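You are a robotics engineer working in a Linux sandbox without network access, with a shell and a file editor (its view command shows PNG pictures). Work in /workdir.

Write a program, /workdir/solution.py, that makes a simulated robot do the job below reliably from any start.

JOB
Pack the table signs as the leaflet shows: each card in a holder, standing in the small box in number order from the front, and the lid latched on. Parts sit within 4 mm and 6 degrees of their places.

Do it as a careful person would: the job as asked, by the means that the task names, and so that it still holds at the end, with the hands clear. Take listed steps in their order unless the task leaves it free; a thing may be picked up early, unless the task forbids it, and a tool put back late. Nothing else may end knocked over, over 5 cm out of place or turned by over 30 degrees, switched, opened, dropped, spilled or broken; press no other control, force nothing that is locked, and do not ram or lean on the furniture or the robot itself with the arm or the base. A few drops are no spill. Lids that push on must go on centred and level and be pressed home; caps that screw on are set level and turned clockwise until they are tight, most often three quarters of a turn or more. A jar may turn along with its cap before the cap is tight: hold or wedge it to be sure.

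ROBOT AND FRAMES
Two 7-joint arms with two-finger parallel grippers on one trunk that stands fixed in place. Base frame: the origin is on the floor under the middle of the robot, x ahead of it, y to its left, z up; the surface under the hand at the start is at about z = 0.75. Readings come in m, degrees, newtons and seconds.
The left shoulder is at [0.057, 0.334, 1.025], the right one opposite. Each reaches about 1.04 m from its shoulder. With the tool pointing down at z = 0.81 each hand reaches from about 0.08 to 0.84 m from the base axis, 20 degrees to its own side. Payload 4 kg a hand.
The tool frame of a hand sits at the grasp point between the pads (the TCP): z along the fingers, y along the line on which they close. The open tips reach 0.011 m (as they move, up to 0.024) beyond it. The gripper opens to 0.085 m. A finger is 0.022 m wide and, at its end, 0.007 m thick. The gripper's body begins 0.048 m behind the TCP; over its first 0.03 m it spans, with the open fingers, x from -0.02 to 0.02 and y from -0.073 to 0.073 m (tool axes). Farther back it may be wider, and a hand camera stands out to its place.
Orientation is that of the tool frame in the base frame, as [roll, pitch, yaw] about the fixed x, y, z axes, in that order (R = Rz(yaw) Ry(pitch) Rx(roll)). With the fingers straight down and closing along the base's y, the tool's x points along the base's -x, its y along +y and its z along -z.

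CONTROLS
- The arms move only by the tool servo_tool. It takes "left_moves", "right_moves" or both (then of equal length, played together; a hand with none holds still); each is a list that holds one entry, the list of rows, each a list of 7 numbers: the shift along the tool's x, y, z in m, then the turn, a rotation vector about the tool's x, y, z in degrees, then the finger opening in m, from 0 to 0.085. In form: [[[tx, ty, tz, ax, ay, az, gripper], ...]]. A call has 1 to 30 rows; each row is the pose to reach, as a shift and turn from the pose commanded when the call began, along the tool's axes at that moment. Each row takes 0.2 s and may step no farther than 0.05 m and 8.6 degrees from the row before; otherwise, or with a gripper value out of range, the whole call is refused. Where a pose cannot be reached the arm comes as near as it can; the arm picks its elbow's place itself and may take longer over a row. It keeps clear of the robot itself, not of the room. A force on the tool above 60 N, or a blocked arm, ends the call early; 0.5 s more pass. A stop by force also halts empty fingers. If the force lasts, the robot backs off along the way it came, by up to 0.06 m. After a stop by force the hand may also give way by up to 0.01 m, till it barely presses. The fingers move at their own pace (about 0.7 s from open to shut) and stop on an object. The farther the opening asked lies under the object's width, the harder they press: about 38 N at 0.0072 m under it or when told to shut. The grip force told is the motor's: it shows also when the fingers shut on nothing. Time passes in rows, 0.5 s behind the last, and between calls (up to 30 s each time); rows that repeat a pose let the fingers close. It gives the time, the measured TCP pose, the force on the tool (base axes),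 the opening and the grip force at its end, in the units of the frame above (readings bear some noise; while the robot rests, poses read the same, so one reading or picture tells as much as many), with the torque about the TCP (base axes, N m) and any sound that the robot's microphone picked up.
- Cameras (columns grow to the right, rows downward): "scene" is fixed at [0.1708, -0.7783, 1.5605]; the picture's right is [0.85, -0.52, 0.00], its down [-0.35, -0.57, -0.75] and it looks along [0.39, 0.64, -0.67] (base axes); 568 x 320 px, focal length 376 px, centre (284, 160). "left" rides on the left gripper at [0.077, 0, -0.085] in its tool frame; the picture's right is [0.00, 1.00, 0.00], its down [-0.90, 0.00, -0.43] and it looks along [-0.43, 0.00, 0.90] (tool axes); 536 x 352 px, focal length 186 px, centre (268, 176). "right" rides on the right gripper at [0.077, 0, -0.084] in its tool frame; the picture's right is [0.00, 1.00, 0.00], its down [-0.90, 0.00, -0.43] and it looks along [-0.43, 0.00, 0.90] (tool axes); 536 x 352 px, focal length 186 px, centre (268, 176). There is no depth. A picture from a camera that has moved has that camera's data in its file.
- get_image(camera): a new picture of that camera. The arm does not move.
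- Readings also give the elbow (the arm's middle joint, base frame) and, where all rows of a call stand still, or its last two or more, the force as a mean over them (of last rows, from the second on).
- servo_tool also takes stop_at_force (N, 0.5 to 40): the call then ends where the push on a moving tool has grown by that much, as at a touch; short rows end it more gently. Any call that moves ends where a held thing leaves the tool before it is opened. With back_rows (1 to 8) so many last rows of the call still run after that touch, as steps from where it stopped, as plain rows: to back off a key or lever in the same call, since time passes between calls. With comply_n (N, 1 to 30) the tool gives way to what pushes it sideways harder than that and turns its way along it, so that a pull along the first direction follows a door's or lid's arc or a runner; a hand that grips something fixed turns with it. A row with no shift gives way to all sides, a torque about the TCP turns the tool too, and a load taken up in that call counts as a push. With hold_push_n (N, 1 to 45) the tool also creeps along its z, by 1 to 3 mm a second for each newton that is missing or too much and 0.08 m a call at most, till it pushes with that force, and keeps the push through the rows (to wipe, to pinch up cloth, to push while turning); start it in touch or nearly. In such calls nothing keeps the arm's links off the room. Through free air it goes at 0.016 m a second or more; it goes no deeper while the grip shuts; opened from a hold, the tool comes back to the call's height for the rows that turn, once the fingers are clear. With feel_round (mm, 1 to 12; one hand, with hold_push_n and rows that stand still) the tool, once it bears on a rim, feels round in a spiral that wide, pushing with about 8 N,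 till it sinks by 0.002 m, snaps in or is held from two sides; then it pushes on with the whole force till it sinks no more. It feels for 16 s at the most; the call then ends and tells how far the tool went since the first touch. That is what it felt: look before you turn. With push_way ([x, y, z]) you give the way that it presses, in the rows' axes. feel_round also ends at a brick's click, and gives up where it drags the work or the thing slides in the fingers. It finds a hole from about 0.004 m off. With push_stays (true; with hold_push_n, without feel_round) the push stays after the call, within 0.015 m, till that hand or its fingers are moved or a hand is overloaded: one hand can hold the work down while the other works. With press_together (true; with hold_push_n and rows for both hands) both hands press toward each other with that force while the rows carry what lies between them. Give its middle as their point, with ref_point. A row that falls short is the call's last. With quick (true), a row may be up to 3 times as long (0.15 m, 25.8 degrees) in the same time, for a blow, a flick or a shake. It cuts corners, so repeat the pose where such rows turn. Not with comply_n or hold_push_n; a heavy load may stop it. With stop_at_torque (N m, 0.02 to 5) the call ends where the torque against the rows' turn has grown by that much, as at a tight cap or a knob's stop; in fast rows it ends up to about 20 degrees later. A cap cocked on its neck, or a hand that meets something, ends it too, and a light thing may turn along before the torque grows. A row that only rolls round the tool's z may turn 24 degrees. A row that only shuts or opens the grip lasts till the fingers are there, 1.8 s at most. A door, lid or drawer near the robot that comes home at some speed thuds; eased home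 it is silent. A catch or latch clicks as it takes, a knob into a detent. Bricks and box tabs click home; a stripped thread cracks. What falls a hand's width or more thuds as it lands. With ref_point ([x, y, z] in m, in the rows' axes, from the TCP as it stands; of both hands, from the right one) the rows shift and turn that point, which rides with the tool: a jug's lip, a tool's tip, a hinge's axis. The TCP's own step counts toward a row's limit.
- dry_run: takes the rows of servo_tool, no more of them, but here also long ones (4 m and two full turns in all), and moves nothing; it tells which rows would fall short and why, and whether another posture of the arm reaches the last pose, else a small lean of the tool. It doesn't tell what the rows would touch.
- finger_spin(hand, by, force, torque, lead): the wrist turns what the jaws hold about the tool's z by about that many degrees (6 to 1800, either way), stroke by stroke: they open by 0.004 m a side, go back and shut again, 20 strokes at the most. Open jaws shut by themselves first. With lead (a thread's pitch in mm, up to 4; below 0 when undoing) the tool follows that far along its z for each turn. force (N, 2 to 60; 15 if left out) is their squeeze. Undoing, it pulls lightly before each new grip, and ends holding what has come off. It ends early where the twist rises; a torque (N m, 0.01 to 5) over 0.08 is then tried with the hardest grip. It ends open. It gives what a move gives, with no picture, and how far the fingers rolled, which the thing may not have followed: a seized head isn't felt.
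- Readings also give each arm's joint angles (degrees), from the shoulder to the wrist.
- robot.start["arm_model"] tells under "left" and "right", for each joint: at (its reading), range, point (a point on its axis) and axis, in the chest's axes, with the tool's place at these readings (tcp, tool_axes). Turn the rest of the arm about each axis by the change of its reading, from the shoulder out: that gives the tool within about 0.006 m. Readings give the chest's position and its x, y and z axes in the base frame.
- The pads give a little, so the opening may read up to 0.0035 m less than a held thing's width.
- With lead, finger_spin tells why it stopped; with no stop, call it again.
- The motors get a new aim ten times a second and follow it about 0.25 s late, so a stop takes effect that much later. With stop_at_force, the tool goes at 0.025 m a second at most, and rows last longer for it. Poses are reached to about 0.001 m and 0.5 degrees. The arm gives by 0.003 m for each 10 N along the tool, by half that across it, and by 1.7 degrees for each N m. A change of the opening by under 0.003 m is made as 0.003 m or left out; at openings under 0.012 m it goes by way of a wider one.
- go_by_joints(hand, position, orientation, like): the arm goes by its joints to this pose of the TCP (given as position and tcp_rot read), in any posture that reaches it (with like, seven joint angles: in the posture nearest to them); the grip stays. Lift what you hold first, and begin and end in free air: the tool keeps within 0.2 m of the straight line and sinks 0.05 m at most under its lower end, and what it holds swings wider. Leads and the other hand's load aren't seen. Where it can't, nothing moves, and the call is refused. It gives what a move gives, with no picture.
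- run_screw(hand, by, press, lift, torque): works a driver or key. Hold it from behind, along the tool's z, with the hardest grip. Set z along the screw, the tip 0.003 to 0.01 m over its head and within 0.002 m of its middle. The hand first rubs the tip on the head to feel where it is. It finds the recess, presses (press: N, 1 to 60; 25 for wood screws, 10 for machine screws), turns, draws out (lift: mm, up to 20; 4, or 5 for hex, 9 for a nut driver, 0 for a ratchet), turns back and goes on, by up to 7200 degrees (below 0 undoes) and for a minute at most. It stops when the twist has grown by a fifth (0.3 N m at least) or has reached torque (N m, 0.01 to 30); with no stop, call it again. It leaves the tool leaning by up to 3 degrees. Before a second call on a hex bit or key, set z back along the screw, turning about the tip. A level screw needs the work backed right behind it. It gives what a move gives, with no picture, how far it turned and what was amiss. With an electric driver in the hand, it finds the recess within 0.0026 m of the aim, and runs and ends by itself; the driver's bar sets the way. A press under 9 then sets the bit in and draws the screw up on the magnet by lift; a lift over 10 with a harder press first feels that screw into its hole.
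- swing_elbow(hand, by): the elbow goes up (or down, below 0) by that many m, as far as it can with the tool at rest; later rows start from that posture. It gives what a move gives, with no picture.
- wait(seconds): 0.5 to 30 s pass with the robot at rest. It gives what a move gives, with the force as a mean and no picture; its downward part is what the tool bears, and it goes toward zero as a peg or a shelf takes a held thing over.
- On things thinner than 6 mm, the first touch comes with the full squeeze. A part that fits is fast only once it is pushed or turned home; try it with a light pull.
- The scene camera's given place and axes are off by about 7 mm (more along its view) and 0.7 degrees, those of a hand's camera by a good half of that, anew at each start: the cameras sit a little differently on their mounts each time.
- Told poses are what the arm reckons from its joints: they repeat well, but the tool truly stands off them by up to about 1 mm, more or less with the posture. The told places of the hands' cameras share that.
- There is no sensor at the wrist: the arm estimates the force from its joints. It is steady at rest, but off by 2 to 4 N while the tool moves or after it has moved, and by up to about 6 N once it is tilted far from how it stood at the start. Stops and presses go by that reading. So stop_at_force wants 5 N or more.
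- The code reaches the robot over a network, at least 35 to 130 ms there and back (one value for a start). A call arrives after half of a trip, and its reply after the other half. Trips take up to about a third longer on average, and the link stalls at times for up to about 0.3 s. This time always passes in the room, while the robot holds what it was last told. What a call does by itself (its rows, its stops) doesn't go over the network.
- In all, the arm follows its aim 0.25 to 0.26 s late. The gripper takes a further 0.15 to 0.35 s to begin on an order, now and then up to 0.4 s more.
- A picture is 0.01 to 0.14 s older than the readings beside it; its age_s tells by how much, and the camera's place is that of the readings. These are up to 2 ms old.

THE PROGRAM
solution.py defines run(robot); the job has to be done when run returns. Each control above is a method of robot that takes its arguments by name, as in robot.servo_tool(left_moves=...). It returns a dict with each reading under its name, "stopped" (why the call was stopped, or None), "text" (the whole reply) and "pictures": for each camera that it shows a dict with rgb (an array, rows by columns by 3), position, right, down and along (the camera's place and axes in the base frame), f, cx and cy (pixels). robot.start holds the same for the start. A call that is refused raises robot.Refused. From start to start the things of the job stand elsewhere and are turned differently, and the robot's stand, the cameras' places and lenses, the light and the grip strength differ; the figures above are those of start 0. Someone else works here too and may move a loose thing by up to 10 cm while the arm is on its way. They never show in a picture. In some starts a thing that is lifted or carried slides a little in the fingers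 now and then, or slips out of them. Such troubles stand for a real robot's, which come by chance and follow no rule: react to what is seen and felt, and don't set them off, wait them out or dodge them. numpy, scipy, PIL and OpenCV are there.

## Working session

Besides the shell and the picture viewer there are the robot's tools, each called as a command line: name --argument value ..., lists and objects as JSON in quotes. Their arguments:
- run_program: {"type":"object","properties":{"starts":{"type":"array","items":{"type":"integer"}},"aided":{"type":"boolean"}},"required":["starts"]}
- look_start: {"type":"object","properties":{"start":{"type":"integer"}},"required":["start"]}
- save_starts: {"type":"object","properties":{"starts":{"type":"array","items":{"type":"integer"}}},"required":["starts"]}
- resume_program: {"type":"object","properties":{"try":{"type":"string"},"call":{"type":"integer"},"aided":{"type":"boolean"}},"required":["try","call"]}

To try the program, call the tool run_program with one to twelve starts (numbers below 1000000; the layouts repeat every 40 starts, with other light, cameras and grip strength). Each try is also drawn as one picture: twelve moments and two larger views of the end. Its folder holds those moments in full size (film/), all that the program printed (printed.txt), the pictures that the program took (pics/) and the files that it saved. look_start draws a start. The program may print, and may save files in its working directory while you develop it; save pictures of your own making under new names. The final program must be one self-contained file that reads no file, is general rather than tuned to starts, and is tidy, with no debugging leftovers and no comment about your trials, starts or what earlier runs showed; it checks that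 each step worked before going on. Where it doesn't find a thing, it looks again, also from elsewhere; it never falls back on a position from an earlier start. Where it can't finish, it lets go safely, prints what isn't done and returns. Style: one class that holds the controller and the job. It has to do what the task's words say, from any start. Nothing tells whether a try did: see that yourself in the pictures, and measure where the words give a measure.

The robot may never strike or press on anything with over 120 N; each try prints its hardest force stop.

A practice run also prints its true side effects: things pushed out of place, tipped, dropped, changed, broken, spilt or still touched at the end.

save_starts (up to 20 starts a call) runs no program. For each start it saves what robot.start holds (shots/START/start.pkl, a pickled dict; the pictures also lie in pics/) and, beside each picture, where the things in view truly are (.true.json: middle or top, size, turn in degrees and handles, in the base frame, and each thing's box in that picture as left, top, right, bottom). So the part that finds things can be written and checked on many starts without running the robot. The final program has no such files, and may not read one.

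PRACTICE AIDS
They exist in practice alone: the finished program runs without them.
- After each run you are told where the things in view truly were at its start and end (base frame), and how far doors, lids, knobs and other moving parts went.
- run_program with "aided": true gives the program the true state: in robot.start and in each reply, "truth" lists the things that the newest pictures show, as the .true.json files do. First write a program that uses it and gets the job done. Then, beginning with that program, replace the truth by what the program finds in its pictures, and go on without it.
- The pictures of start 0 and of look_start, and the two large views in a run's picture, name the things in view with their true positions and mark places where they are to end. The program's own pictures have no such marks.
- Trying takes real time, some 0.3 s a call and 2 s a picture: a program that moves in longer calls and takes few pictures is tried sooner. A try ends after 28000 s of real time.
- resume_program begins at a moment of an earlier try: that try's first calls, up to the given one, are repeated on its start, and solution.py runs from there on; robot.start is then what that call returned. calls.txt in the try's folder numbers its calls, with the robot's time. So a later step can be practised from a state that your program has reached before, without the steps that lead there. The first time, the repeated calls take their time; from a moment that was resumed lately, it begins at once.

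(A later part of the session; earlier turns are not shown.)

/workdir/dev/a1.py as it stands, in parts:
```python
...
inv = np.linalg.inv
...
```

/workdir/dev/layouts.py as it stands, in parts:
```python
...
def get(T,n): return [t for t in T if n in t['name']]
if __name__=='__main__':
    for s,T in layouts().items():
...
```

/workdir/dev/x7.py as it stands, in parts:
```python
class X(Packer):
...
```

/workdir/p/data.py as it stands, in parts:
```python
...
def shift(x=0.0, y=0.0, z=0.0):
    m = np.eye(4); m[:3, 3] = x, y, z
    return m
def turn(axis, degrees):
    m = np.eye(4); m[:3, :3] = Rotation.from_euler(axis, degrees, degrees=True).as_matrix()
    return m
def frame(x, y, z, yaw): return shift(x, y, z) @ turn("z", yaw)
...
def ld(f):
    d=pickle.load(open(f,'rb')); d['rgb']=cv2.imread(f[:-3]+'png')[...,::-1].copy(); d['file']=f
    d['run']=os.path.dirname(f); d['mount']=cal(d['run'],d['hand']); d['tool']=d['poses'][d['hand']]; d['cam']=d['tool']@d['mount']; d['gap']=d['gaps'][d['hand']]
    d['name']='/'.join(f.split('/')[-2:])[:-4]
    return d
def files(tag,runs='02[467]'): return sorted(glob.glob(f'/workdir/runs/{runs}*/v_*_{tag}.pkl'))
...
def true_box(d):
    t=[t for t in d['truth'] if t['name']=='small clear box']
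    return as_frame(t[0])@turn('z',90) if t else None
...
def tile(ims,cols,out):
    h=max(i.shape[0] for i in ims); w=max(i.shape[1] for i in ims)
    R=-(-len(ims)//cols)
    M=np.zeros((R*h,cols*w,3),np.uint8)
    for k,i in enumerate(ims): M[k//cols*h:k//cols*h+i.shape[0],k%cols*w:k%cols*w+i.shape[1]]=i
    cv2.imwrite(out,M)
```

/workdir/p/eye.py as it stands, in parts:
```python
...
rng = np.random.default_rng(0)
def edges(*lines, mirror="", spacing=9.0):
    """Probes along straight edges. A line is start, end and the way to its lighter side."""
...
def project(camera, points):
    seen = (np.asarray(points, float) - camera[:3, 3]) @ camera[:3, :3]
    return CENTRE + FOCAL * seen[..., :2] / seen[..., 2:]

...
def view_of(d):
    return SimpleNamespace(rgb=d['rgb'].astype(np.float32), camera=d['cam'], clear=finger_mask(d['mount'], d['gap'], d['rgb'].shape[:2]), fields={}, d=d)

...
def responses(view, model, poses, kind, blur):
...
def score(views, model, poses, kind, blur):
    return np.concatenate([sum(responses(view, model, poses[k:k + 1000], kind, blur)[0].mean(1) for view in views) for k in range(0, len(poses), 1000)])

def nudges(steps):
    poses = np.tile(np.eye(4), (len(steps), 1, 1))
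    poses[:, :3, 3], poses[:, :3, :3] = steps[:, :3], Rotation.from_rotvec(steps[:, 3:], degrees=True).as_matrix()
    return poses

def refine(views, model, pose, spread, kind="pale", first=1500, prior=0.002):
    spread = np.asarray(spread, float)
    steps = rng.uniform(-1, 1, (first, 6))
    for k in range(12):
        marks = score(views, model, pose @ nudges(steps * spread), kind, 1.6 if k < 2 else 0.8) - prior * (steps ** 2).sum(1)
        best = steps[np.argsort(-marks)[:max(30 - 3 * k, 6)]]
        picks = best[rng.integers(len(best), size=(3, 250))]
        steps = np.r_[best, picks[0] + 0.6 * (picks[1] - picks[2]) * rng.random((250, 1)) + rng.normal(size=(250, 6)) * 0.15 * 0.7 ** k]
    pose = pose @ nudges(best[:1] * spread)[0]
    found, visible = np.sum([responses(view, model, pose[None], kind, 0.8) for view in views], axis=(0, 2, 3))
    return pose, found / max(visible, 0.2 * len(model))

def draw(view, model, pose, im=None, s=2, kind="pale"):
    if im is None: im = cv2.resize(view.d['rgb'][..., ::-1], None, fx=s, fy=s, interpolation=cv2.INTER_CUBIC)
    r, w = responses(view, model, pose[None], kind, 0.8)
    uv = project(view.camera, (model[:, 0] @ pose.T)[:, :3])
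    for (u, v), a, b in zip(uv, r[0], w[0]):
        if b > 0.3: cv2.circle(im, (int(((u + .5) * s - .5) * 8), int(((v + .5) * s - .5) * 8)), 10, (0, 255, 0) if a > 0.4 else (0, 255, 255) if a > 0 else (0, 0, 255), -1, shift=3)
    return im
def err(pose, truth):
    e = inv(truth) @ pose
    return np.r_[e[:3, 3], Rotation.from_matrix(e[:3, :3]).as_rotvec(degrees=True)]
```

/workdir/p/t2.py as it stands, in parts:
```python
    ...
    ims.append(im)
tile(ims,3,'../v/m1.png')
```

View /workdir/v/m1.png

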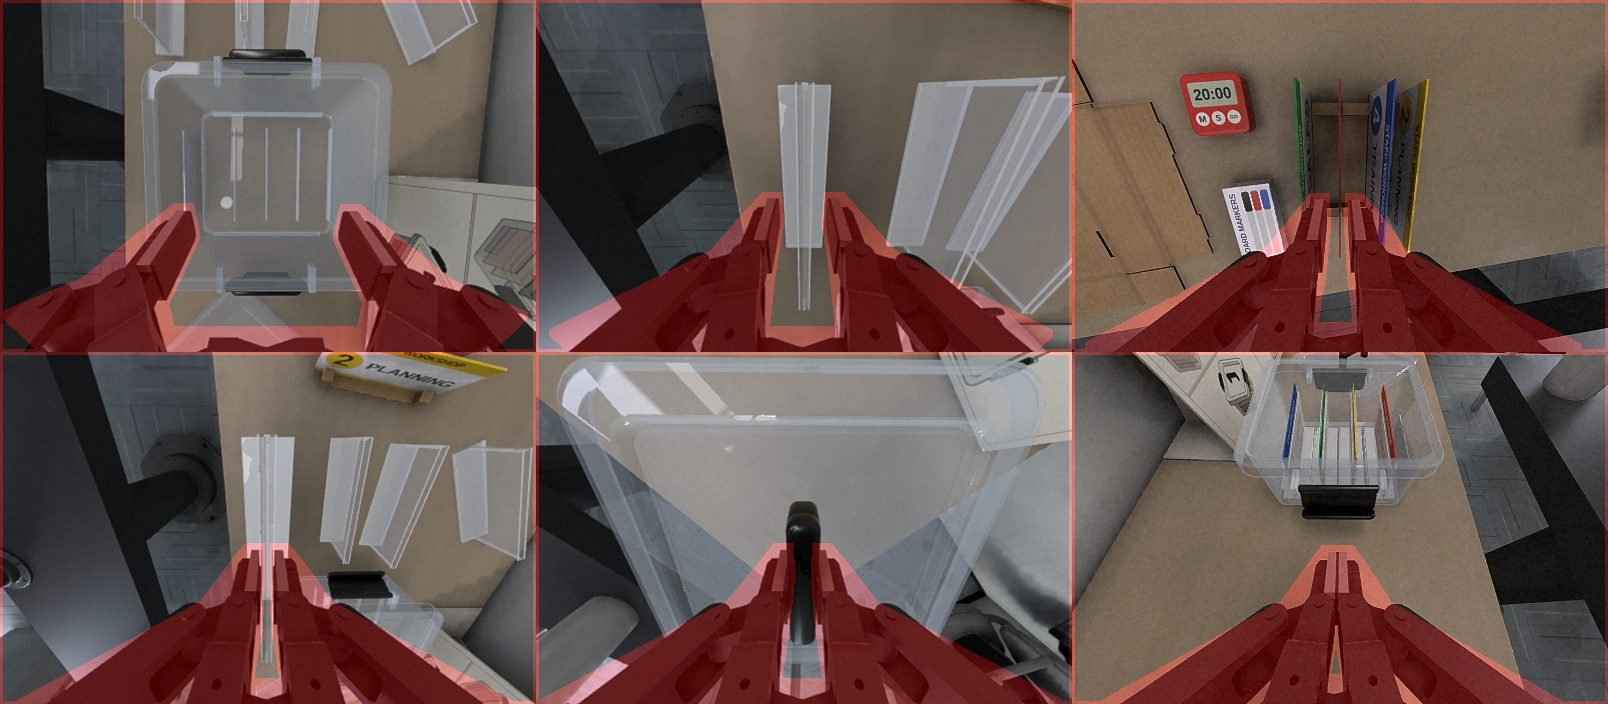

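```bash
cd /workdir/p && cat > models.py <<'E'
from eye import *
def box_lines(q=dict()):
    g=dict(ox=102.6,oy=96.6,ix=91,iy=85,rz=95,fz=6,rib=1.5,l0=76,l1=81,lug0=37.5,lug1=44,lz=80); g.update(q); G=SimpleNamespace(**g)
    return dict(
    outx=(G.ox,0,G.rz, G.ox,78,G.rz, -1,0,0), outy=(46,G.oy,G.rz, 84,G.oy,G.rz, 0,-1,0), corner=(G.ox-2,84,G.rz, 90,G.oy-2,G.rz, -1,-1,0),
    inx=(G.ix,0,G.rz, G.ix,74,G.rz, 1,0,0), iny=(0,G.iy,G.rz, 80,G.iy,G.rz, 0,1,0),
    rib0=(G.rib,0,G.fz, G.rib,58,G.fz, -1,0,0), rib1=(41-G.rib,0,G.fz, 41-G.rib,58,G.fz, 1,0,0), rib2=(41+G.rib,0,G.fz, 41+G.rib,58,G.fz, -1,0,0),
    led0=(0,G.l0,G.fz, 68,G.l0,G.fz, 0,1,0), led1=(0,G.l1,G.fz, 68,G.l1,G.fz, 0,-1,0),
    lug0=(G.lug0,88,G.lz, G.lug0,108,G.lz, 1,0,0), lug1=(G.lug1,88,G.lz, G.lug1,108,G.lz, -1,0,0))
BOX=edges(*box_lines().values(),mirror="xy")
E
cat > t3.py <<'E'
from models import *
import time
for tag in sys.argv[1:]:
    E=[];t=time.time();fs=files(tag);fs=fs[::max(1,len(fs)//24)]
    for f in fs:
        d=ld(f);T=true_box(d)
        if T is None: continue
        v=view_of(d);p,q=refine([v],BOX,T@frame(*rng.uniform(-4,4,2),0,rng.uniform(-2,2)),(8,8,0,0,0,4))
        E.append(np.r_[err(p,T)[[0,1,5]],q])
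    E=np.array(E);np.set_printoptions(precision=2)
    print(f'{tag:9s}',len(E),'mean',E.mean(0),'sd',E.std(0),'max',np.abs(E[:,:3]).max(0),'minq %.2f'%E[:,3].min(),'t %.2f'%((time.time()-t)/len(E)))
E
python t3.py survey box placed full carded over low cardover cardlow latch raised prelid latchlid
```

```text
survey    27 mean [-2.03  2.79  0.06  0.36] sd [1.29 1.34 0.44 0.08] max [5.3  5.18 1.22] minq 0.22 t 0.18
box       19 mean [-0.36 -0.24 -0.    0.64] sd [1.63 1.18 0.41 0.06] max [5.82 3.98 0.94] minq 0.42 t 0.05
placed    35 mean [-0.66 -0.44 -0.02  0.52] sd [1.05 0.53 0.35 0.1 ] max [4.68 1.49 0.77] minq 0.35 t 0.05
full      17 mean [ 1.86  0.53 -0.08  0.38] sd [3.43 0.73 0.22 0.04] max [6.08 1.52 0.59] minq 0.25 t 0.05
carded    30 mean [-0.34  0.37 -0.01  0.38] sd [3.54 0.68 0.32 0.04] max [6.69 1.52 0.68] minq 0.26 t 0.05
over      25 mean [-0.86 -0.18 -0.26  0.45] sd [1.04 1.56 0.8  0.11] max [4.91 6.58 3.89] minq 0.22 t 0.05
low       25 mean [ 1.08 -0.95 -0.04  0.42] sd [2.45 1.63 0.39 0.09] max [9.59 8.09 1.24] minq 0.28 t 0.05
cardover  30 mean [-0.58  0.55 -0.1   0.37] sd [2.96 0.84 0.39 0.04] max [6.17 2.6  1.28] minq 0.27 t 0.05
cardlow   30 mean [-1.15  0.52 -0.06  0.36] sd [2.86 1.01 0.56 0.06] max [6.61 2.57 2.33] minq 0.27 t 0.04
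latch     32 mean [-1.34 -0.39 -0.03  0.31] sd [1.11 3.59 0.27 0.04] max [5.55 5.93 0.64] minq 0.23 t 0.05
raised    32 mean [-1.3  -0.34 -0.09  0.29] sd [0.97 3.92 0.37 0.04] max [3.83 5.69 0.8 ] minq 0.20 t 0.05
prelid    16 mean [ 0.45 -0.35  0.04  0.38] sd [3.78 0.9  0.27 0.04] max [5.38 2.09 0.68] minq 0.30 t 0.05
latchlid  32 mean [ 0.13 -0.34 -0.04  0.25] sd [5.18 3.86 0.44 0.02] max [8.17 6.24 1.58] minq 0.21 t 0.05
```

```bash
cd /workdir/p && cat > prof.py <<'E'
from eye import *
def profiles(items, lines, mirror, kind="pale", rng_=9, blur=0.8, out='../v/m1.png', W=200, H=90):
    # items: dict tag -> list of (view,pose); one panel per line and tag
    offs=np.arange(-rng_,rng_+.01,0.25); ims=[]
    for name,line in lines.items():
        line=np.array(line,float); n=line[6:]/np.linalg.norm(line[6:])
        ms=[edges(line+np.r_[n*o,n*o,0,0,0],mirror=mirror) for o in offs]; k=len(ms[0]); M=np.concatenate(ms)
        for tag,L in items.items():
            r=np.zeros(len(offs));w=np.zeros(len(offs))
            for it in L:
                a,b=responses(it[0],M,it[1][None],it[2] if len(it)>2 else kind,blur); r+=a.reshape(-1,k).sum(1); w+=b.reshape(-1,k).sum(1)
            r=r/np.maximum(w,1e-3+0.1*k*len(L))
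            im=np.full((H,W,3),255,np.uint8); X=lambda o:int((o+rng_)/2/rng_*(W-1))
            for o in range(-rng_,rng_+1,1 if rng_<10 else 2): cv2.line(im,(X(o),0),(X(o),H),(120,120,120) if o==0 else (230,230,230),1)
            cv2.line(im,(0,H//2),(W,H//2),(150,150,150),1); cv2.rectangle(im,(0,0),(W-1,H-1),(0,0,0),1)
            cv2.polylines(im,[np.array([(X(o),int(H/2-v*H/2/1.2)) for o,v in zip(offs,r)],np.int32)],False,(200,0,0),1,cv2.LINE_AA)
            cv2.putText(im,f'{name} {tag} {offs[r.argmax()]:+.2f} {r.max():.2f}',(3,H-5),0,0.38,(0,0,200),1); ims.append(im)
    tile(ims,len(items),out)
E
cat > t4.py <<'E'
from models import *
from prof import *
items={}
for tag in 'survey box full carded low cardlow latch latchlid'.split():
    fs=files(tag);fs=fs[::max(1,len(fs)//30)]
    items[tag]=[(view_of(d),true_box(d)) for d in map(ld,fs) if true_box(d) is not None]
profiles(items,box_lines(),'xy')
E
python t4.py
```

```text
(no output)
```

View /workdir/v/m1.png

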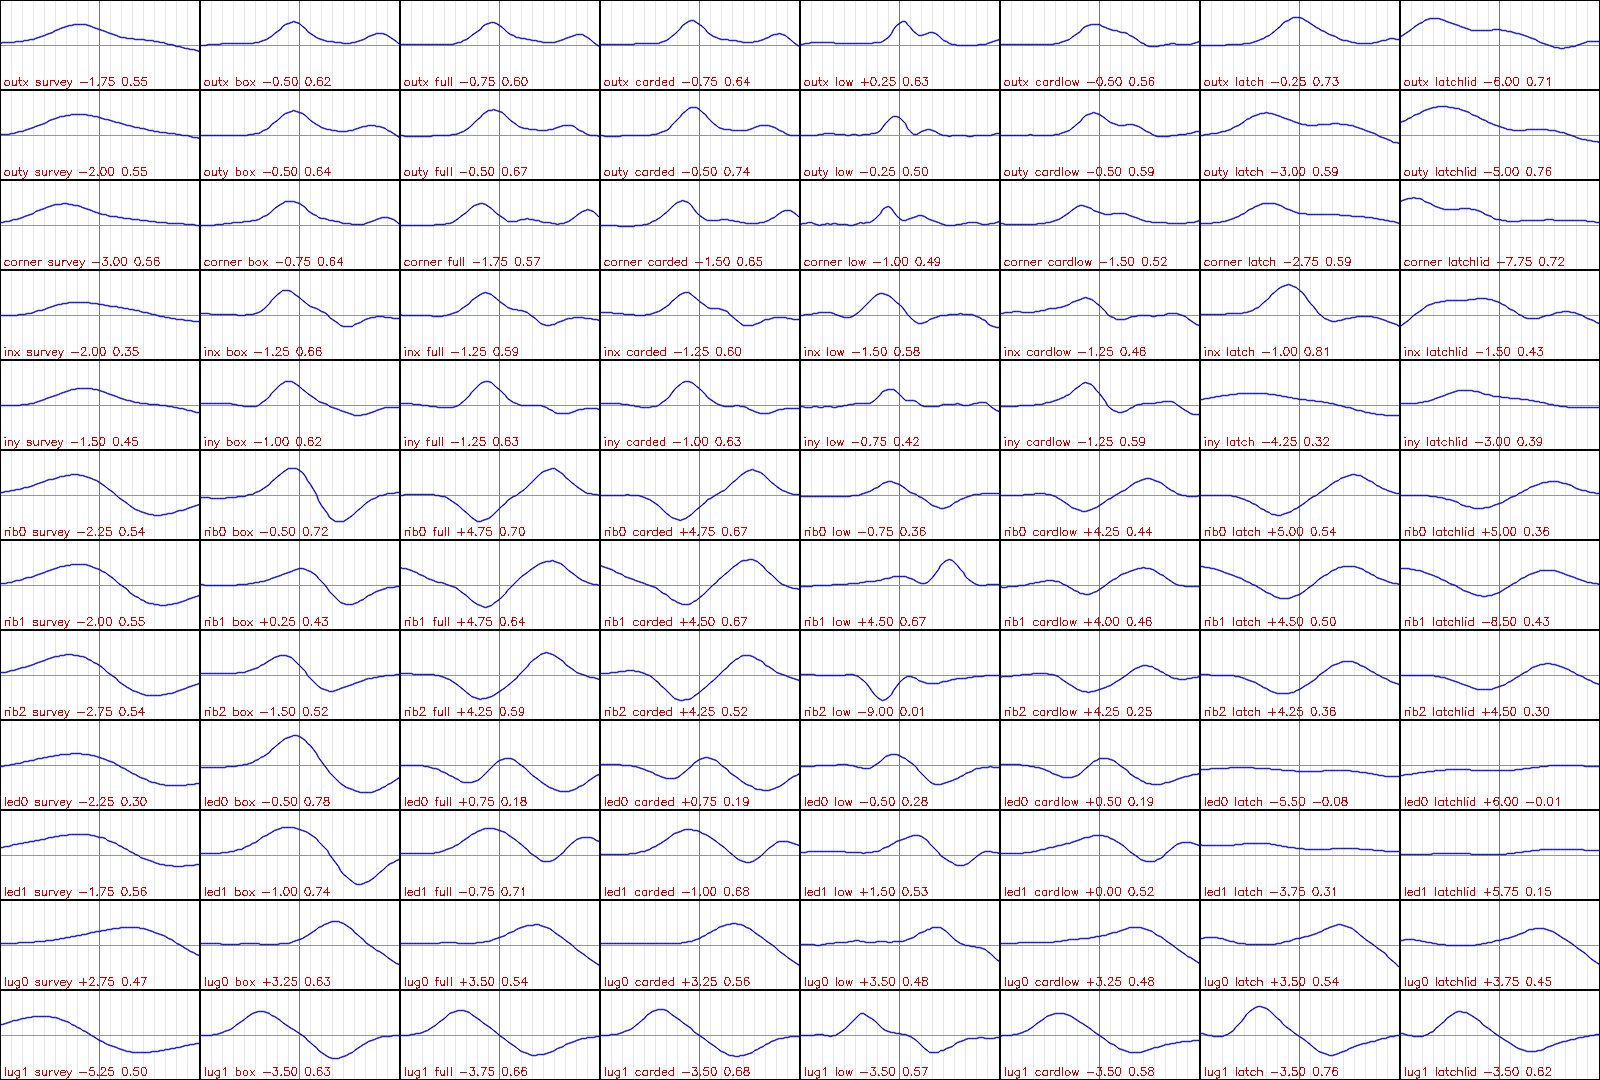

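```bash
cd /workdir/p && cat >> prof.py <<'E'

def section(L, make, ar, br, step=0.5, ppm=8, kind="pale", mirror="", gain=1.0):
    # make(a,b)->line ; map of mean response over (a,b)
    A=np.arange(ar[0],ar[1]+.01,step);B=np.arange(br[1],br[0]-.01,-step)
    m0=edges(make(ar[0],br[0]),mirror=mirror,spacing=12);da=edges(make(ar[0]+1,br[0]),mirror=mirror,spacing=12)-m0;db=edges(make(ar[0],br[0]+1),mirror=mirror,spacing=12)-m0
    M=m0+(A-ar[0])[None,:,None,None,None]*da+(B-br[0])[:,None,None,None,None]*db
    r=0;w=0
    for it in L:
        o=[responses(it[0],row.reshape(-1,3,4).astype(np.float32),it[1][None],it[2] if len(it)>2 else kind,0.8) for row in np.array_split(M,max(1,M[...,0,0].size//30000+1))]
        r=r+np.concatenate([x[0][0] for x in o]).reshape(len(B),len(A),-1).sum(-1);w=w+np.concatenate([x[1][0] for x in o]).reshape(len(B),len(A),-1).sum(-1)
    r=r/np.maximum(w,1)
    im=np.clip(np.dstack([128-r*180*gain,128-np.abs(r)*60*gain,128+r*180*gain]),0,255).astype(np.uint8)
    im=cv2.resize(im,None,fx=ppm*step,fy=ppm*step,interpolation=cv2.INTER_NEAREST)
    P=lambda a,b:(int((a-ar[0]+step/2)*ppm),int((br[1]-b+step/2)*ppm))
    for a in range(ar[0],ar[1]+1):
        for b in range(br[0],br[1]+1):
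            if a%5==0 and b%5==0: cv2.circle(im,P(a,b),1,(255,255,255),-1)
        if a%10==0: cv2.putText(im,str(a),(P(a,0)[0]-10,12),0,0.4,(0,255,255),1)
    for b in range(br[0],br[1]+1):
        if b%10==0: cv2.putText(im,str(b),(2,P(0,b)[1]+4),0,0.4,(0,255,255),1)
    from scipy.ndimage import maximum_filter
    pk=[]
    for s in (1,-1):
        for i,j in zip(*np.nonzero((maximum_filter(s*r,9)==s*r)&(s*r>0.25))): pk.append((round(float(r[i,j]),2),float(A[j]),float(B[i])))
    print(sorted(pk,key=lambda p:-abs(p[0]))[:8])
    return im
E
cat > t4.py <<'E'
from models import *
from prof import *
L=[]
for tag in 'survey box full carded over low cardlow latch raised'.split():
    fs=files(tag);fs=fs[::max(1,len(fs)//16)]
    L+=[(view_of(d),true_box(d)) for d in map(ld,fs) if true_box(d) is not None]
ims=[section(L,lambda a,b:(a,0,b,a,72,b,-1,0,0),(75,115),(65,105),mirror='xy'),
section(L,lambda a,b:(50,a,b,80,a,b,0,-1,0),(70,110),(65,105),mirror='xy'),
section(L,lambda a,b:(a,92,b,a,108,b,-1,0,0),(25,65),(55,95),mirror='xy'),
section(L,lambda a,b:(0,a,b,66,a,b,0,-1,0),(60,100),(-10,30),mirror='xy'),
section(L,lambda a,b:(a,0,b,a,60,b,-1,0,0),(65,105),(-10,30),mirror='xy')]
tile(ims,5,'../v/m1.png')
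E
python t4.py
```

```text
[(0.66, 104.5, 93.0), (-0.6, 91.0, 93.0), (0.31, 105.0, 78.5)]
[(0.67, 98.0, 93.5), (-0.6, 85.0, 93.0), (-0.38, 95.0, 78.5), (0.33, 103.0, 83.5), (0.3, 92.0, 104.5), (0.29, 98.5, 79.0), (0.26, 74.0, 67.0)]
[(0.61, 48.0, 78.5), (-0.48, 41.0, 79.5), (-0.48, 43.0, 68.5), (0.42, 45.0, 90.5), (-0.33, 38.5, 90.0)]
[(0.64, 79.5, 14.5), (0.49, 82.0, 3.0), (-0.28, 75.0, 10.5)]
[(0.41, 84.5, 10.5), (0.32, 65.0, -7.5)]
```

View /workdir/v/m1.png

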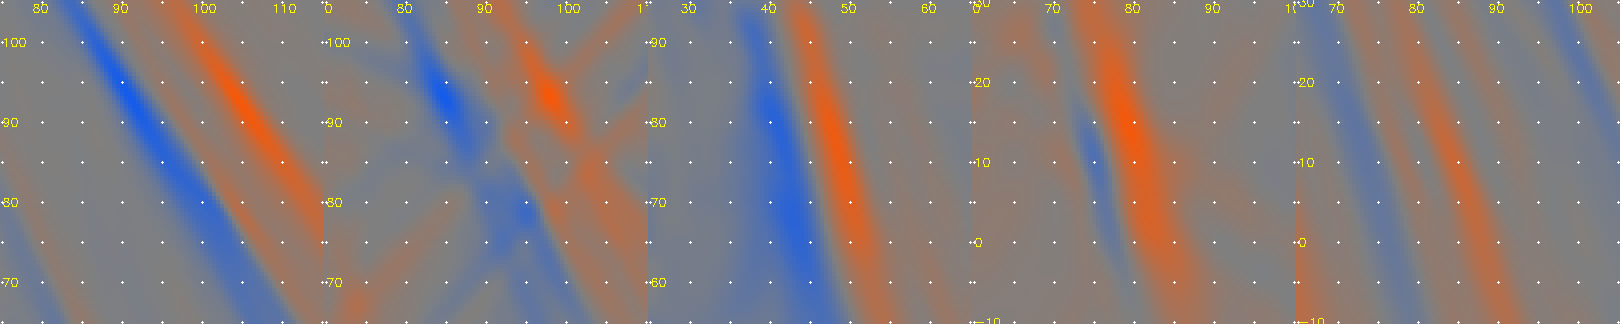

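```bash
cd /workdir/p && cat > models.py <<'E'
from eye import *
BOXL=dict(
    outx=(104.5,0,93, 104.5,78,93, -1,0,0), outy=(48,98.3,93, 84,98.3,93, 0,-1,0), corner=(102.5,87,93, 93.5,96.3,93, -1,-1,0),
    inx=(91,0,93, 91,74,93, 1,0,0), iny=(0,85,93, 80,85,93, 0,1,0),
    lug0=(41,90,79, 41,108,79, 1,0,0), lug1=(48,90,79, 48,108,79, -1,0,0),
    led1=(0,79.5,14, 63,79.5,14, 0,-1,0))
BOX=edges(*BOXL.values(),mirror="xy")
E
python t3.py survey box placed full carded over low cardover cardlow latch raised prelid latchlid
```

```text
survey    27 mean [-1.62  0.22  0.06  0.67] sd [1.1  1.25 0.44 0.07] max [4.6  3.26 0.88] minq 0.51 t 0.04
box       19 mean [ 0.12 -0.25  0.04  0.78] sd [1.74 1.12 0.36 0.09] max [6.77 3.79 0.8 ] minq 0.42 t 0.03
placed    35 mean [-0.29 -0.32  0.    0.8 ] sd [0.54 0.55 0.3  0.05] max [1.89 1.44 0.59] minq 0.65 t 0.04
full      17 mean [-0.76  0.34 -0.05  0.8 ] sd [0.68 0.74 0.3  0.07] max [2.23 2.03 0.47] minq 0.58 t 0.04
carded    30 mean [-0.68  0.26 -0.04  0.79] sd [0.7  0.72 0.31 0.07] max [2.61 2.15 0.54] minq 0.59 t 0.03
over      25 mean [-0.3  -0.35 -0.02  0.73] sd [0.61 0.82 0.27 0.07] max [2.18 2.32 0.48] minq 0.46 t 0.03
low       25 mean [ 0.44 -0.37 -0.08  0.77] sd [2.05 0.51 0.36 0.09] max [10.19  1.54  1.19] minq 0.43 t 0.03
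cardover  30 mean [-0.99  0.51 -0.02  0.77] sd [0.83 0.79 0.3  0.08] max [3.93 2.39 0.63] minq 0.52 t 0.03
cardlow   30 mean [-0.64  0.31 -0.04  0.74] sd [0.69 0.81 0.32 0.1 ] max [3.09 2.29 0.68] minq 0.45 t 0.03
latch     32 mean [-0.54 -0.51 -0.08  0.65] sd [0.61 1.28 0.31 0.05] max [2.04 4.65 0.77] minq 0.47 t 0.04
raised    32 mean [-0.56 -0.58 -0.09  0.67] sd [0.7  1.14 0.28 0.05] max [2.19 4.3  0.72] minq 0.56 t 0.03
prelid    16 mean [-0.27 -0.31  0.09  0.79] sd [0.8  0.89 0.21 0.05] max [2.14 1.96 0.58] minq 0.64 t 0.04
latchlid  32 mean [-0.81 -0.92 -0.01  0.44] sd [2.26 2.22 0.35 0.07] max [7.14 7.09 1.27] minq 0.30 t 0.04
```

```bash
cd /workdir/p && cat > t5.py <<'E'
from models import *
from collections import defaultdict
R=defaultdict(list)
for tag in 'survey box placed full carded latch prelid'.split():
    for f in files(tag):
        d=ld(f);T=true_box(d)
        if T is None: continue
        v=view_of(d);p,q=refine([v],BOX,T,(4,4,0,0,0,2))
        R[d['run'][-7:],d['hand'][0]].append((tag,np.r_[err(p,T)[[0,1,5]],q]))
np.set_printoptions(precision=1)
for k,L in sorted(R.items()):
    s=''
    for tag in 'survey box placed full carded latch prelid'.split():
        e=[x for t,x in L if t==tag]
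        if e: e=np.mean(e,0); s+=f' {tag[:4]} {e[0]:5.1f} {e[1]:5.1f} q{e[3]:.2f} |'
    print(k,s)
E
python t5.py
```

```text
('start22', 'l')  surv  -1.9  -0.9 q0.57 | full  -0.7  -0.6 q0.84 | card  -0.7  -0.7 q0.84 | latc  -0.8  -1.6 q0.61 |
('start22', 'r')  surv  -1.1  -0.9 q0.57 | box   0.2  -0.9 q0.78 | plac  -0.5  -1.2 q0.79 | card  -0.5  -1.0 q0.79 | latc  -0.8   0.3 q0.68 | prel  -0.2  -0.9 q0.80 |
('start40', 'l')  surv  -1.2  -1.7 q0.72 | full  -0.3  -1.1 q0.86 | card   0.1  -0.5 q0.84 | latc  -0.1  -0.7 q0.60 |
('start40', 'r')  surv  -0.6  -1.8 q0.58 | box  -0.4  -1.7 q0.82 | plac  -0.5  -1.3 q0.76 | latc  -1.2  -1.6 q0.68 | prel  -0.9  -1.8 q0.78 |
('start41', 'l')  surv  -0.6  -1.6 q0.61 |
('start41', 'r')  surv  -2.0  -0.4 q0.70 | box  -0.1  -0.8 q0.77 | plac  -0.2  -0.7 q0.76 |
('start42', 'l')  surv  -3.9   1.9 q0.73 | full  -0.8   0.0 q0.83 | card  -0.7  -0.1 q0.79 | latc  -0.8  -3.3 q0.57 |
('start42', 'r')  surv  -1.1  -0.1 q0.72 | box  -0.3   0.2 q0.84 | plac  -0.1   0.0 q0.86 | latc  -0.2   0.7 q0.71 | prel  -0.7   0.2 q0.83 |
('start43', 'l')  surv  -2.5   0.5 q0.67 | full  -0.7   0.2 q0.80 | card  -0.7   0.3 q0.79 | latc  -0.8   0.1 q0.69 |
('start43', 'r')  surv  -1.5  -0.9 q0.74 | box  -0.5  -1.0 q0.82 | plac  -0.3  -1.0 q0.81 | latc  -0.3  -1.6 q0.65 | prel  -0.3  -0.0 q0.80 |
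('start44', 'l')  surv   0.0   0.1 q0.75 | full   0.0   0.8 q0.82 | card   0.0   1.0 q0.84 | latc  -0.4  -0.5 q0.58 |
('start44', 'r')  surv  -1.1   0.8 q0.73 | box   0.3   0.1 q0.82 | plac  -0.0   0.1 q0.81 | latc  -0.2   0.5 q0.68 | prel   0.7   0.1 q0.79 |
('start45', 'l')  surv  -1.0  -0.5 q0.65 | full  -0.0   0.3 q0.87 | card  -0.3   0.3 q0.85 | latc  -0.5  -0.9 q0.66 |
('start45', 'r')  surv  -1.4  -0.9 q0.63 | box   6.7   3.8 q0.42 | plac   0.2  -0.3 q0.78 | latc  -0.7  -0.1 q0.68 | prel  -0.4  -0.3 q0.83 |
('start46', 'l')  surv  -2.6   0.1 q0.68 | full  -1.8   0.5 q0.76 | card  -1.6   0.1 q0.78 | latc  -2.0   0.7 q0.61 |
('start46', 'r')  surv   1.4   0.8 q0.75 | box   1.4  -0.7 q0.82 | plac   0.8  -0.7 q0.81 | latc   1.0  -2.5 q0.70 | prel   1.6  -1.5 q0.80 |
('start47', 'l')  surv  -2.3   1.1 q0.76 | full  -1.7   0.2 q0.86 | card  -1.3   0.2 q0.84 | latc  -0.9  -0.8 q0.60 |
('start47', 'r')  surv  -2.1   0.8 q0.75 | box  -0.5  -0.6 q0.80 | plac  -0.4  -0.3 q0.78 | latc  -0.1   1.3 q0.66 | prel  -0.4  -0.8 q0.79 |
('start48', 'l')  surv  -2.2  -0.2 q0.73 | full  -0.9   0.2 q0.88 | card  -0.8   0.3 q0.87 | latc  -1.3  -1.2 q0.71 |
('start48', 'r')  surv  -1.3  -0.4 q0.84 | box  -0.6  -0.7 q0.83 | plac  -0.4  -0.1 q0.83 | latc  -0.2  -0.1 q0.69 | prel  -0.9   0.1 q0.83 |
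('start49', 'l')  surv  -1.2   0.5 q0.58 | full  -0.1   0.6 q0.81 | card  -0.1   0.5 q0.81 | latc  -0.2  -0.3 q0.59 |
('start49', 'r')  surv  -1.8  -0.2 q0.59 | box  -0.3  -0.4 q0.80 | plac  -0.3  -0.4 q0.80 | latc   0.3  -0.3 q0.69 | prel  -0.1  -1.2 q0.82 |
('start50', 'l')  surv  -1.6  -0.2 q0.59 | full   0.0   0.6 q0.76 | card  -0.0   0.7 q0.76 | latc  -0.3   0.3 q0.62 |
('start50', 'r')  surv  -0.9   0.4 q0.76 | box   0.3   0.0 q0.79 | plac   0.4   0.1 q0.77 | card   0.0   0.1 q0.76 | latc  -0.3   0.5 q0.66 | prel   0.1   0.5 q0.75 |
('start51', 'l')  surv  -4.5   3.0 q0.62 | full  -2.2   2.0 q0.58 | card  -2.5   1.9 q0.60 | latc  -1.5  -1.9 q0.56 |
('start51', 'r')  surv  -1.2   0.5 q0.60 | box  -0.1  -0.2 q0.79 | plac  -0.4  -0.3 q0.78 | latc   0.0  -1.0 q0.68 | prel   0.3  -0.8 q0.75 |
('start52', 'l')  surv  -1.5   0.0 q0.70 | full   0.0   0.8 q0.87 | card  -0.1   0.7 q0.86 | latc  -0.7  -0.3 q0.66 |
('start52', 'r')  surv  -1.9  -0.4 q0.67 | box  -0.7  -0.7 q0.87 | plac  -0.4  -0.4 q0.86 | latc  -0.3   0.8 q0.70 | prel   0.0  -0.3 q0.86 |
('start53', 'l')  surv  -1.2   0.8 q0.58 | full  -0.3   1.1 q0.78 | card  -0.2   0.8 q0.77 | latc  -0.2   1.2 q0.66 |
('start53', 'r')  surv  -3.9   0.6 q0.75 | box  -2.2   0.8 q0.68 | plac  -1.9   0.8 q0.65 | card  -1.7   0.8 q0.62 | latc  -1.8  -0.3 q0.61 | prel  -2.1   0.6 q0.64 |
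('start54', 'l')  surv  -2.2  -2.1 q0.63 | full  -1.3  -0.9 q0.79 | card  -0.9  -0.9 q0.76 | latc  -1.2  -4.6 q0.47 |
('start54', 'r')  surv  -2.1   1.1 q0.58 | box  -0.8   0.4 q0.74 | plac  -0.8   0.3 q0.73 | latc  -0.3   1.1 q0.68 | prel  -1.1   2.0 q0.71 |
('start55', 'l')  surv  -2.0  -0.1 q0.67 | full  -1.5   0.1 q0.81 | card  -1.2   0.2 q0.83 | latc  -0.9  -0.9 q0.66 |
('start55', 'r')  surv  -1.7  -0.4 q0.73 | box  -0.6  -0.0 q0.84 | plac  -0.6  -0.3 q0.85 | card  -0.5  -0.4 q0.84 | latc   0.2   0.2 q0.72 | prel   0.1  -0.6 q0.84 |
('start59', 'l')  surv  -1.1   3.3 q0.67 |
('start59', 'r')  surv  -0.3  -0.3 q0.65 | box   1.2  -1.2 q0.80 | plac   0.3  -1.4 q0.86 |
('start71', 'l')  surv  -1.3   1.8 q0.68 | full  -0.7   1.2 q0.75 | card  -0.2   1.2 q0.74 |
('start71', 'r')  surv  -1.9  -0.3 q0.66 | box  -0.6  -1.0 q0.79 | plac  -0.3  -0.2 q0.79 |
```

```bash
cd /workdir/p && python - <<'E'
import re
s=open('eye.py').read()
a=s.index('def refine'); b=s.index('def draw')
s=s[:a]+'''def climb(marks, spread, first=1500, rounds=12, prior=0.002):
    """Search within plus or minus spread for the step with the highest marks(steps, blur)."""
    steps = rng.uniform(-1, 1, (first, len(spread)))
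    steps[0] = 0
    for k in range(rounds):
        best = steps[np.argsort(prior * (steps ** 2).sum(1) - marks(steps * spread, 1.6 if k < 2 else 0.8))[:max(40 - 3 * k, 20)]]
        picks = best[rng.integers(len(best), size=(3, 250))]
        noise = rng.normal(size=picks[0].shape) * 0.15 * 0.7 ** k
        steps = np.r_[best, picks[0] + (picks[1] - picks[2]) * rng.random((250, 1)) + noise]
    return best[0] * spread

def quality(views, model, pose, kind="pale"):
    found, visible = np.sum([responses(view, model, pose[None], kind, 0.8) for view in views], axis=(0, 2, 3))
    return found / max(visible, 0.2 * len(model))

def refine(views, model, pose, spread, kind="pale", **kw):
    pose = pose @ nudges(climb(lambda steps, blur: score(views, model, pose @ nudges(steps), kind, blur), spread, **kw)[None])[0]
    return pose, quality(views, model, pose, kind)

'''+s[b:]
open('eye.py','w').write(s)
E
cat > t6.py <<'E'
from models import *
import time,copy
SEG=np.array([[10.139,-47.754,8.577, 9.588,-43.307,9.024],[6.578,-42.655,10.843,-5.278,-42.666,10.856],[-10.876,-42.616,-0.136,-11.014,-42.658,-22.856],[6.698,-56.022,-22.708,6.726,-55.922,-1.529],[6.785,-66.214,-33.045,6.704,-61.029,-31.064],[11.982,-71.31,-59.494,11.601,-74.243,-39.019],[-11.986,-61.897,-41.663,-11.918,-60.664,-50.657],[16.992,-33.873,-62.155,16.817,-40.301,-54.651],[16.423,-31.814,-46.401,16.648,-21.73,-58.191],[9.683,-14.07,-48.343,9.706,-7.517,-48.39],[9.73,-5.78,-48.957,9.695,-1.651,-50.052],[9.724,-15.366,-50.511,9.9,-15.32,-49.278]])
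NOM=shift(76.8,0,-84.6)@turn('xyz',(-25.5,0,90))
FL={}
for i,s in enumerate(SEG):
    a,b=s[:3],s[3:]; n=np.cross(b-a,(a+b)/2-NOM[:3,3]); n/=np.linalg.norm(n)
    e=project(NOM,[a,b,a+n]); d=e[1]-e[0]
    if (e[2]-e[0])@(d[1],-d[0])<0: n=-n
    FL[f's{i}']=(*a,*b,*n)
FING=edges(*FL.values(),mirror='y',spacing=2.5)
def fview(d,mount=NOM):
    v=view_of(d); v.camera=mount; v.clear=np.ones_like(v.clear); return v
if __name__=='__main__':
    from prof import *
    for k,l in FL.items(): print(k,np.round(l,1))
    items={}
    for tag in 'survey box full holder rack'.split():
        fs=files(tag);fs=fs[::max(1,len(fs)//20)]
        items[tag]=[(fview(d,d['mount']),np.eye(4)) for d in map(ld,fs)]
    profiles(items,FL,'y',rng_=3,H=70)
E
python t6.py
```

```text
s0 [ 10.1 -47.8   8.6   9.6 -43.3   9.    0.8   0.    0.6]
s1 [  6.6 -42.7  10.8  -5.3 -42.7  10.9  -0.    0.9   0.4]
s2 [-10.9 -42.6  -0.1 -11.  -42.7 -22.9  -0.4   0.9   0. ]
s3 [  6.7 -56.  -22.7   6.7 -55.9  -1.5   0.6  -0.8   0. ]
s4 [  6.8 -66.2 -33.    6.7 -61.  -31.1   0.7  -0.2   0.7]
s5 [ 12.  -71.3 -59.5  11.6 -74.2 -39.    0.7  -0.7  -0.1]
s6 [-12.  -61.9 -41.7 -11.9 -60.7 -50.7  -0.5   0.8   0.1]
s7 [ 17.  -33.9 -62.2  16.8 -40.3 -54.7   0.2  -0.7  -0.6]
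s8 [ 16.4 -31.8 -46.4  16.6 -21.7 -58.2   0.    0.8   0.7]
s9 [  9.7 -14.1 -48.3   9.7  -7.5 -48.4   0.5   0.    0.9]
s10 [  9.7  -5.8 -49.    9.7  -1.7 -50.1   0.4   0.2   0.9]
s11 [  9.7 -15.4 -50.5   9.9 -15.3 -49.3   0.2  -1.    0. ]
```

View /workdir/v/m1.png

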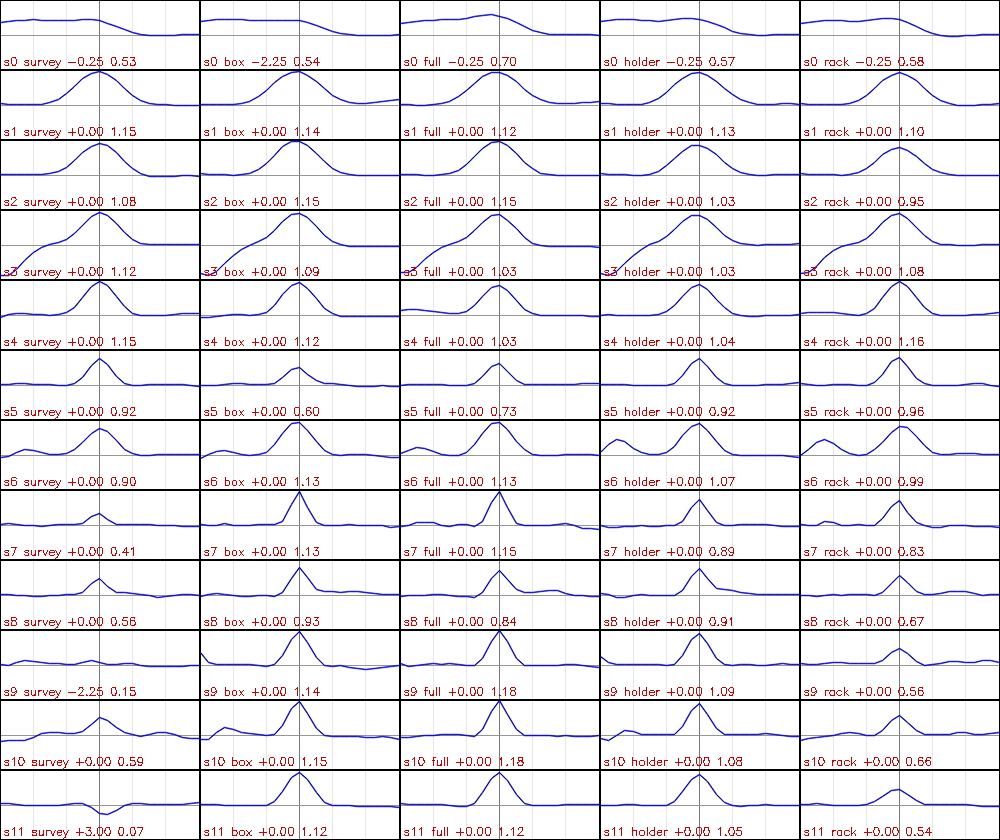

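```bash
cd /workdir/p && cat > t7.py <<'E'
from t6 import *
from collections import defaultdict
R=defaultdict(list)
for tag in 'survey placed full carded latch'.split():
    for f in files(tag):
        d=ld(f); R[d['run'],d['hand']].append(d)
np.set_printoptions(precision=2)
for k,L in sorted(R.items()):
    top=[d for d in L if d['tag'] in('placed','full','carded')][:2]
    if not top: continue
    d=top[0];T=true_box(d);v=view_of(d)
    p,q=refine([v],BOX,T,(5,5,5,2,2,2),rounds=18)
    V=[fview(x,d['mount']) for x in [x for x in L if x['tag']=='survey']+top]
    pf,qf=refine(V,FING,np.eye(4),(2,2,2,1,1,1),rounds=18,first=500)
    print(k[0][-2:],k[1][0],d['pic']['f'],'box6',err(p,T),'%.2f'%q,'| mount',err(d['mount'],NOM),'| refit',err(inv(pf)@d['mount'],d['mount']),'%.2f'%qf)
E
python t7.py
```

```text
22 l 186.2 box6 [-0.57 -0.77 -0.04 -0.24 -0.25 -0.37] 0.85 | mount [-2.64 -4.02 -5.36  0.07 -0.32  0.02] | refit [-0.05  0.1  -0.03  0.07  0.02  0.03] 1.05
22 r 186.2 box6 [-0.12 -1.66  0.25 -0.27 -0.19 -0.19] 0.80 | mount [0.25 1.69 2.3  0.44 0.22 0.04] | refit [-0.23 -0.08 -0.09 -0.02  0.12 -0.03] 0.96
41 r 186.2 box6 [-0.17 -0.92 -0.49 -0.39 -0.03 -0.08] 0.77 | mount [ 4.61  0.87  3.61 -0.25 -0.03  0.11] | refit [ 0.09 -0.01  0.03  0.02 -0.04 -0.  ] 0.97
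43 l 186.2 box6 [-0.62  0.23 -1.01  0.13 -0.04  0.01] 0.87 | mount [-5.39  2.38 -3.1   0.35  0.39  0.1 ] | refit [ 0.11  0.11 -0.17  0.1   0.02  0.07] 1.02
43 r 186.2 box6 [-0.19 -1.   -0.89  0.07 -0.38 -0.13] 0.87 | mount [ 0.6   0.01 -2.35  0.24 -0.4  -0.14] | refit [ 0.07 -0.15  0.05 -0.08 -0.08 -0.02] 1.01
51 l 186.2 box6 [-2.24  1.14 -2.71 -0.26  0.63  0.44] 0.76 | mount [ 2.66 -3.91 -3.21 -0.02 -0.12  0.57] | refit [-0.17  0.04 -0.15  0.14  0.08 -0.01] 0.95
51 r 186.2 box6 [-0.42 -0.24  0.08 -0.49 -0.08  0.4 ] 0.81 | mount [ 0.45  2.41  1.3   0.19 -0.42  0.23] | refit [-0.05 -0.03 -0.07  0.05  0.06  0.05] 0.96
54 l 186.2 box6 [-1.23 -0.99  0.03 -0.06 -0.04 -0.14] 0.79 | mount [ 1.36 -2.38  6.2   0.47 -0.1   0.06] | refit [-0.06 -0.19  0.04 -0.13  0.02  0.01] 1.00
54 r 186.2 box6 [-0.72  0.16  0.23 -0.44 -0.26  0.33] 0.76 | mount [-0.85 -4.32  9.62  0.23 -0.11 -0.24] | refit [ 0.69 -0.36  0.11 -0.28 -0.25  0.19] 0.99
59 r 186.2 box6 [ 0.72 -1.21  0.5  -0.03 -0.64  0.37] 0.88 | mount [ 1.28  2.21  4.02  0.1   0.4  -0.15] | refit [0.01 0.06 0.01 0.01 0.03 0.03] 0.97
71 l 186.2 box6 [-0.92  1.2   0.2   0.08  0.3  -0.17] 0.76 | mount [-1.7  -0.38  2.44 -0.4   0.09  0.08] | refit [-0.06 -0.29  0.09 -0.13  0.01 -0.08] 0.96
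71 r 186.2 box6 [ 0.16 -0.7  -0.02 -0.37 -0.49 -0.13] 0.81 | mount [ 3.03 -5.41 -9.5  -0.01 -0.35 -0.1 ] | refit [ 0.05  0.1  -0.06  0.12 -0.   -0.  ] 1.00
40 l 186.2 box6 [-0.23 -1.06 -0.02 -0.07 -0.13 -0.  ] 0.86 | mount [ 1.52  0.16  7.94  0.37  0.01 -0.26] | refit [-0.04  0.12 -0.05  0.05 -0.09 -0.12] 0.91
40 r 186.2 box6 [-0.18 -1.23 -0.98 -0.06 -0.14  0.15] 0.85 | mount [ 0.25  0.79 10.92 -0.1   0.13 -0.18] | refit [-0.12  0.01  0.    0.06  0.11  0.07] 0.89
42 l 186.2 box6 [-0.66  0.06  0.59 -0.17 -0.27 -0.35] 0.85 | mount [ 0.42 -1.28 -0.86 -0.29 -0.13  0.1 ] | refit [ 0.01  0.08 -0.11  0.12 -0.04 -0.02] 1.02
42 r 186.2 box6 [-0.09  0.2  -0.24  0.06 -0.2  -0.11] 0.87 | mount [-2.41  2.83 -3.55  0.02 -0.09  0.26] | refit [ 0.14 -0.12 -0.12 -0.01 -0.09  0.  ] 1.01
44 l 186.2 box6 [ 0.1   0.82  0.31 -0.14 -0.12  0.32] 0.83 | mount [ 3.12 -3.2   1.07  0.8  -0.15  0.37] | refit [ 0.29  0.07 -0.03  0.03 -0.1   0.04] 0.95
44 r 186.2 box6 [ 0.27 -0.03 -0.37 -0.06 -0.37  0.3 ] 0.85 | mount [ 2.05  1.83  2.01 -0.17  0.1  -0.  ] | refit [-0.25  0.15 -0.18  0.12  0.12 -0.  ] 0.98
45 l 186.2 box6 [-0.04  0.37 -0.17  0.07 -0.09 -0.28] 0.87 | mount [-0.86  0.35  3.54 -0.32 -0.02  0.28] | refit [-0.22 -0.12 -0.05 -0.08  0.06 -0.09] 0.94
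45 r 186.2 box6 [-0.11 -0.41 -1.01 -0.13 -0.11 -0.27] 0.86 | mount [ 2.66 -1.23  1.86  0.16  0.2  -0.12] | refit [ 0.06  0.06  0.03 -0.03 -0.04  0.02] 0.95
46 l 186.2 box6 [-2.45 -0.03  0.01 -0.89  0.58 -0.3 ] 0.78 | mount [-4.45 -2.58  3.32  0.03  0.09  0.2 ] | refit [-0.2  -0.11 -0.    0.06  0.07 -0.05] 0.86
46 r 186.2 box6 [ 0.93 -1.02  0.02 -0.37 -0.34 -0.28] 0.83 | mount [-2.48  0.54  4.33 -0.23 -0.05 -0.21] | refit [-0.04 -0.04  0.05  0.    0.02  0.04] 0.96
47 l 186.2 box6 [-1.65  0.11 -0.19 -0.13 -0.02  0.36] 0.86 | mount [0.56 2.15 9.3  0.28 0.54 0.19] | refit [-0.14 -0.21  0.04 -0.11  0.02 -0.13] 0.86
47 r 186.2 box6 [-0.15 -0.49  0.68 -0.51 -0.05  0.47] 0.81 | mount [-0.53 -3.55  4.92  0.12  0.19  0.13] | refit [-0.19 -0.03  0.07  0.07  0.11 -0.03] 0.88
48 l 186.2 box6 [-0.82  0.2  -0.05  0.03 -0.15 -0.23] 0.88 | mount [ 0.04  2.4  -1.42 -0.14 -0.21  0.33] | refit [ 0.14 -0.17  0.02 -0.07 -0.08 -0.03] 1.03
48 r 186.2 box6 [-0.17 -0.19 -0.1  -0.54  0.12 -0.19] 0.86 | mount [-0.07  0.39  1.58  0.11  0.    0.14] | refit [-0.13 -0.2   0.   -0.16  0.11  0.08] 0.98
49 l 186.2 box6 [-0.12  0.64 -0.29  0.04 -0.04 -0.28] 0.82 | mount [-2.23 -2.2   5.51  0.18  0.23 -0.1 ] | refit [-0.6  -0.05 -0.2  -0.01  0.2  -0.22] 0.78
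49 r 186.2 box6 [-0.13 -0.79 -0.14 -0.17 -0.25 -0.37] 0.82 | mount [-1.46  1.4  -1.    0.04 -0.59 -0.2 ] | refit [-0.09  0.08 -0.08  0.1   0.04 -0.03] 1.05
50 l 186.2 box6 [-0.05  0.58  0.52 -0.12  0.12 -0.28] 0.78 | mount [-1.43 -0.39  1.45  0.11  0.26  0.42] | refit [ 0.3  -0.   -0.17  0.13 -0.1   0.07] 0.94
50 r 186.2 box6 [ 0.74 -0.13  0.2  -0.39 -0.35 -0.33] 0.80 | mount [ 0.2   0.58  1.77 -0.27  0.18  0.16] | refit [-0.13 -0.06 -0.05 -0.04  0.08  0.04] 0.99
52 l 186.2 box6 [ 0.03  0.82  0.18  0.   -0.01  0.47] 0.87 | mount [ 2.5   1.47 -1.49 -0.18 -0.2  -0.05] | refit [-0.11 -0.16 -0.05 -0.08  0.12  0.05] 1.00
52 r 186.2 box6 [-0.19 -0.49 -0.29 -0.24 -0.44  0.45] 0.87 | mount [ 0.43 -3.84  0.89 -0.25 -0.12 -0.23] | refit [-0.2  -0.09 -0.08 -0.04  0.09 -0.01] 0.94
53 l 186.2 box6 [-0.13  0.91 -0.3  -0.13  0.03 -0.43] 0.79 | mount [-0.96  3.33  2.44  0.05  0.29  0.21] | refit [ 0.25  0.01 -0.09  0.05 -0.13  0.  ] 1.11
53 r 186.2 box6 [-1.34  0.37 -1.41 -0.44 -0.12 -0.37] 0.74 | mount [-2.71  3.21  4.03  0.45  0.1   0.19] | refit [-0.13 -0.35  0.2  -0.29  0.11  0.05] 0.95
55 l 186.2 box6 [-1.38  0.11 -0.7   0.03  0.06  0.35] 0.88 | mount [-0.82 -2.34  9.96  0.11  0.03 -0.08] | refit [-0.24 -0.01  0.05 -0.02  0.12 -0.01] 1.06
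55 r 186.2 box6 [-0.75 -0.39 -0.54 -0.01 -0.05  0.34] 0.87 | mount [-0.5   2.49  1.83  0.65  0.1   0.33] | refit [ 0.13  0.04 -0.06  0.05 -0.18 -0.11] 1.03
```

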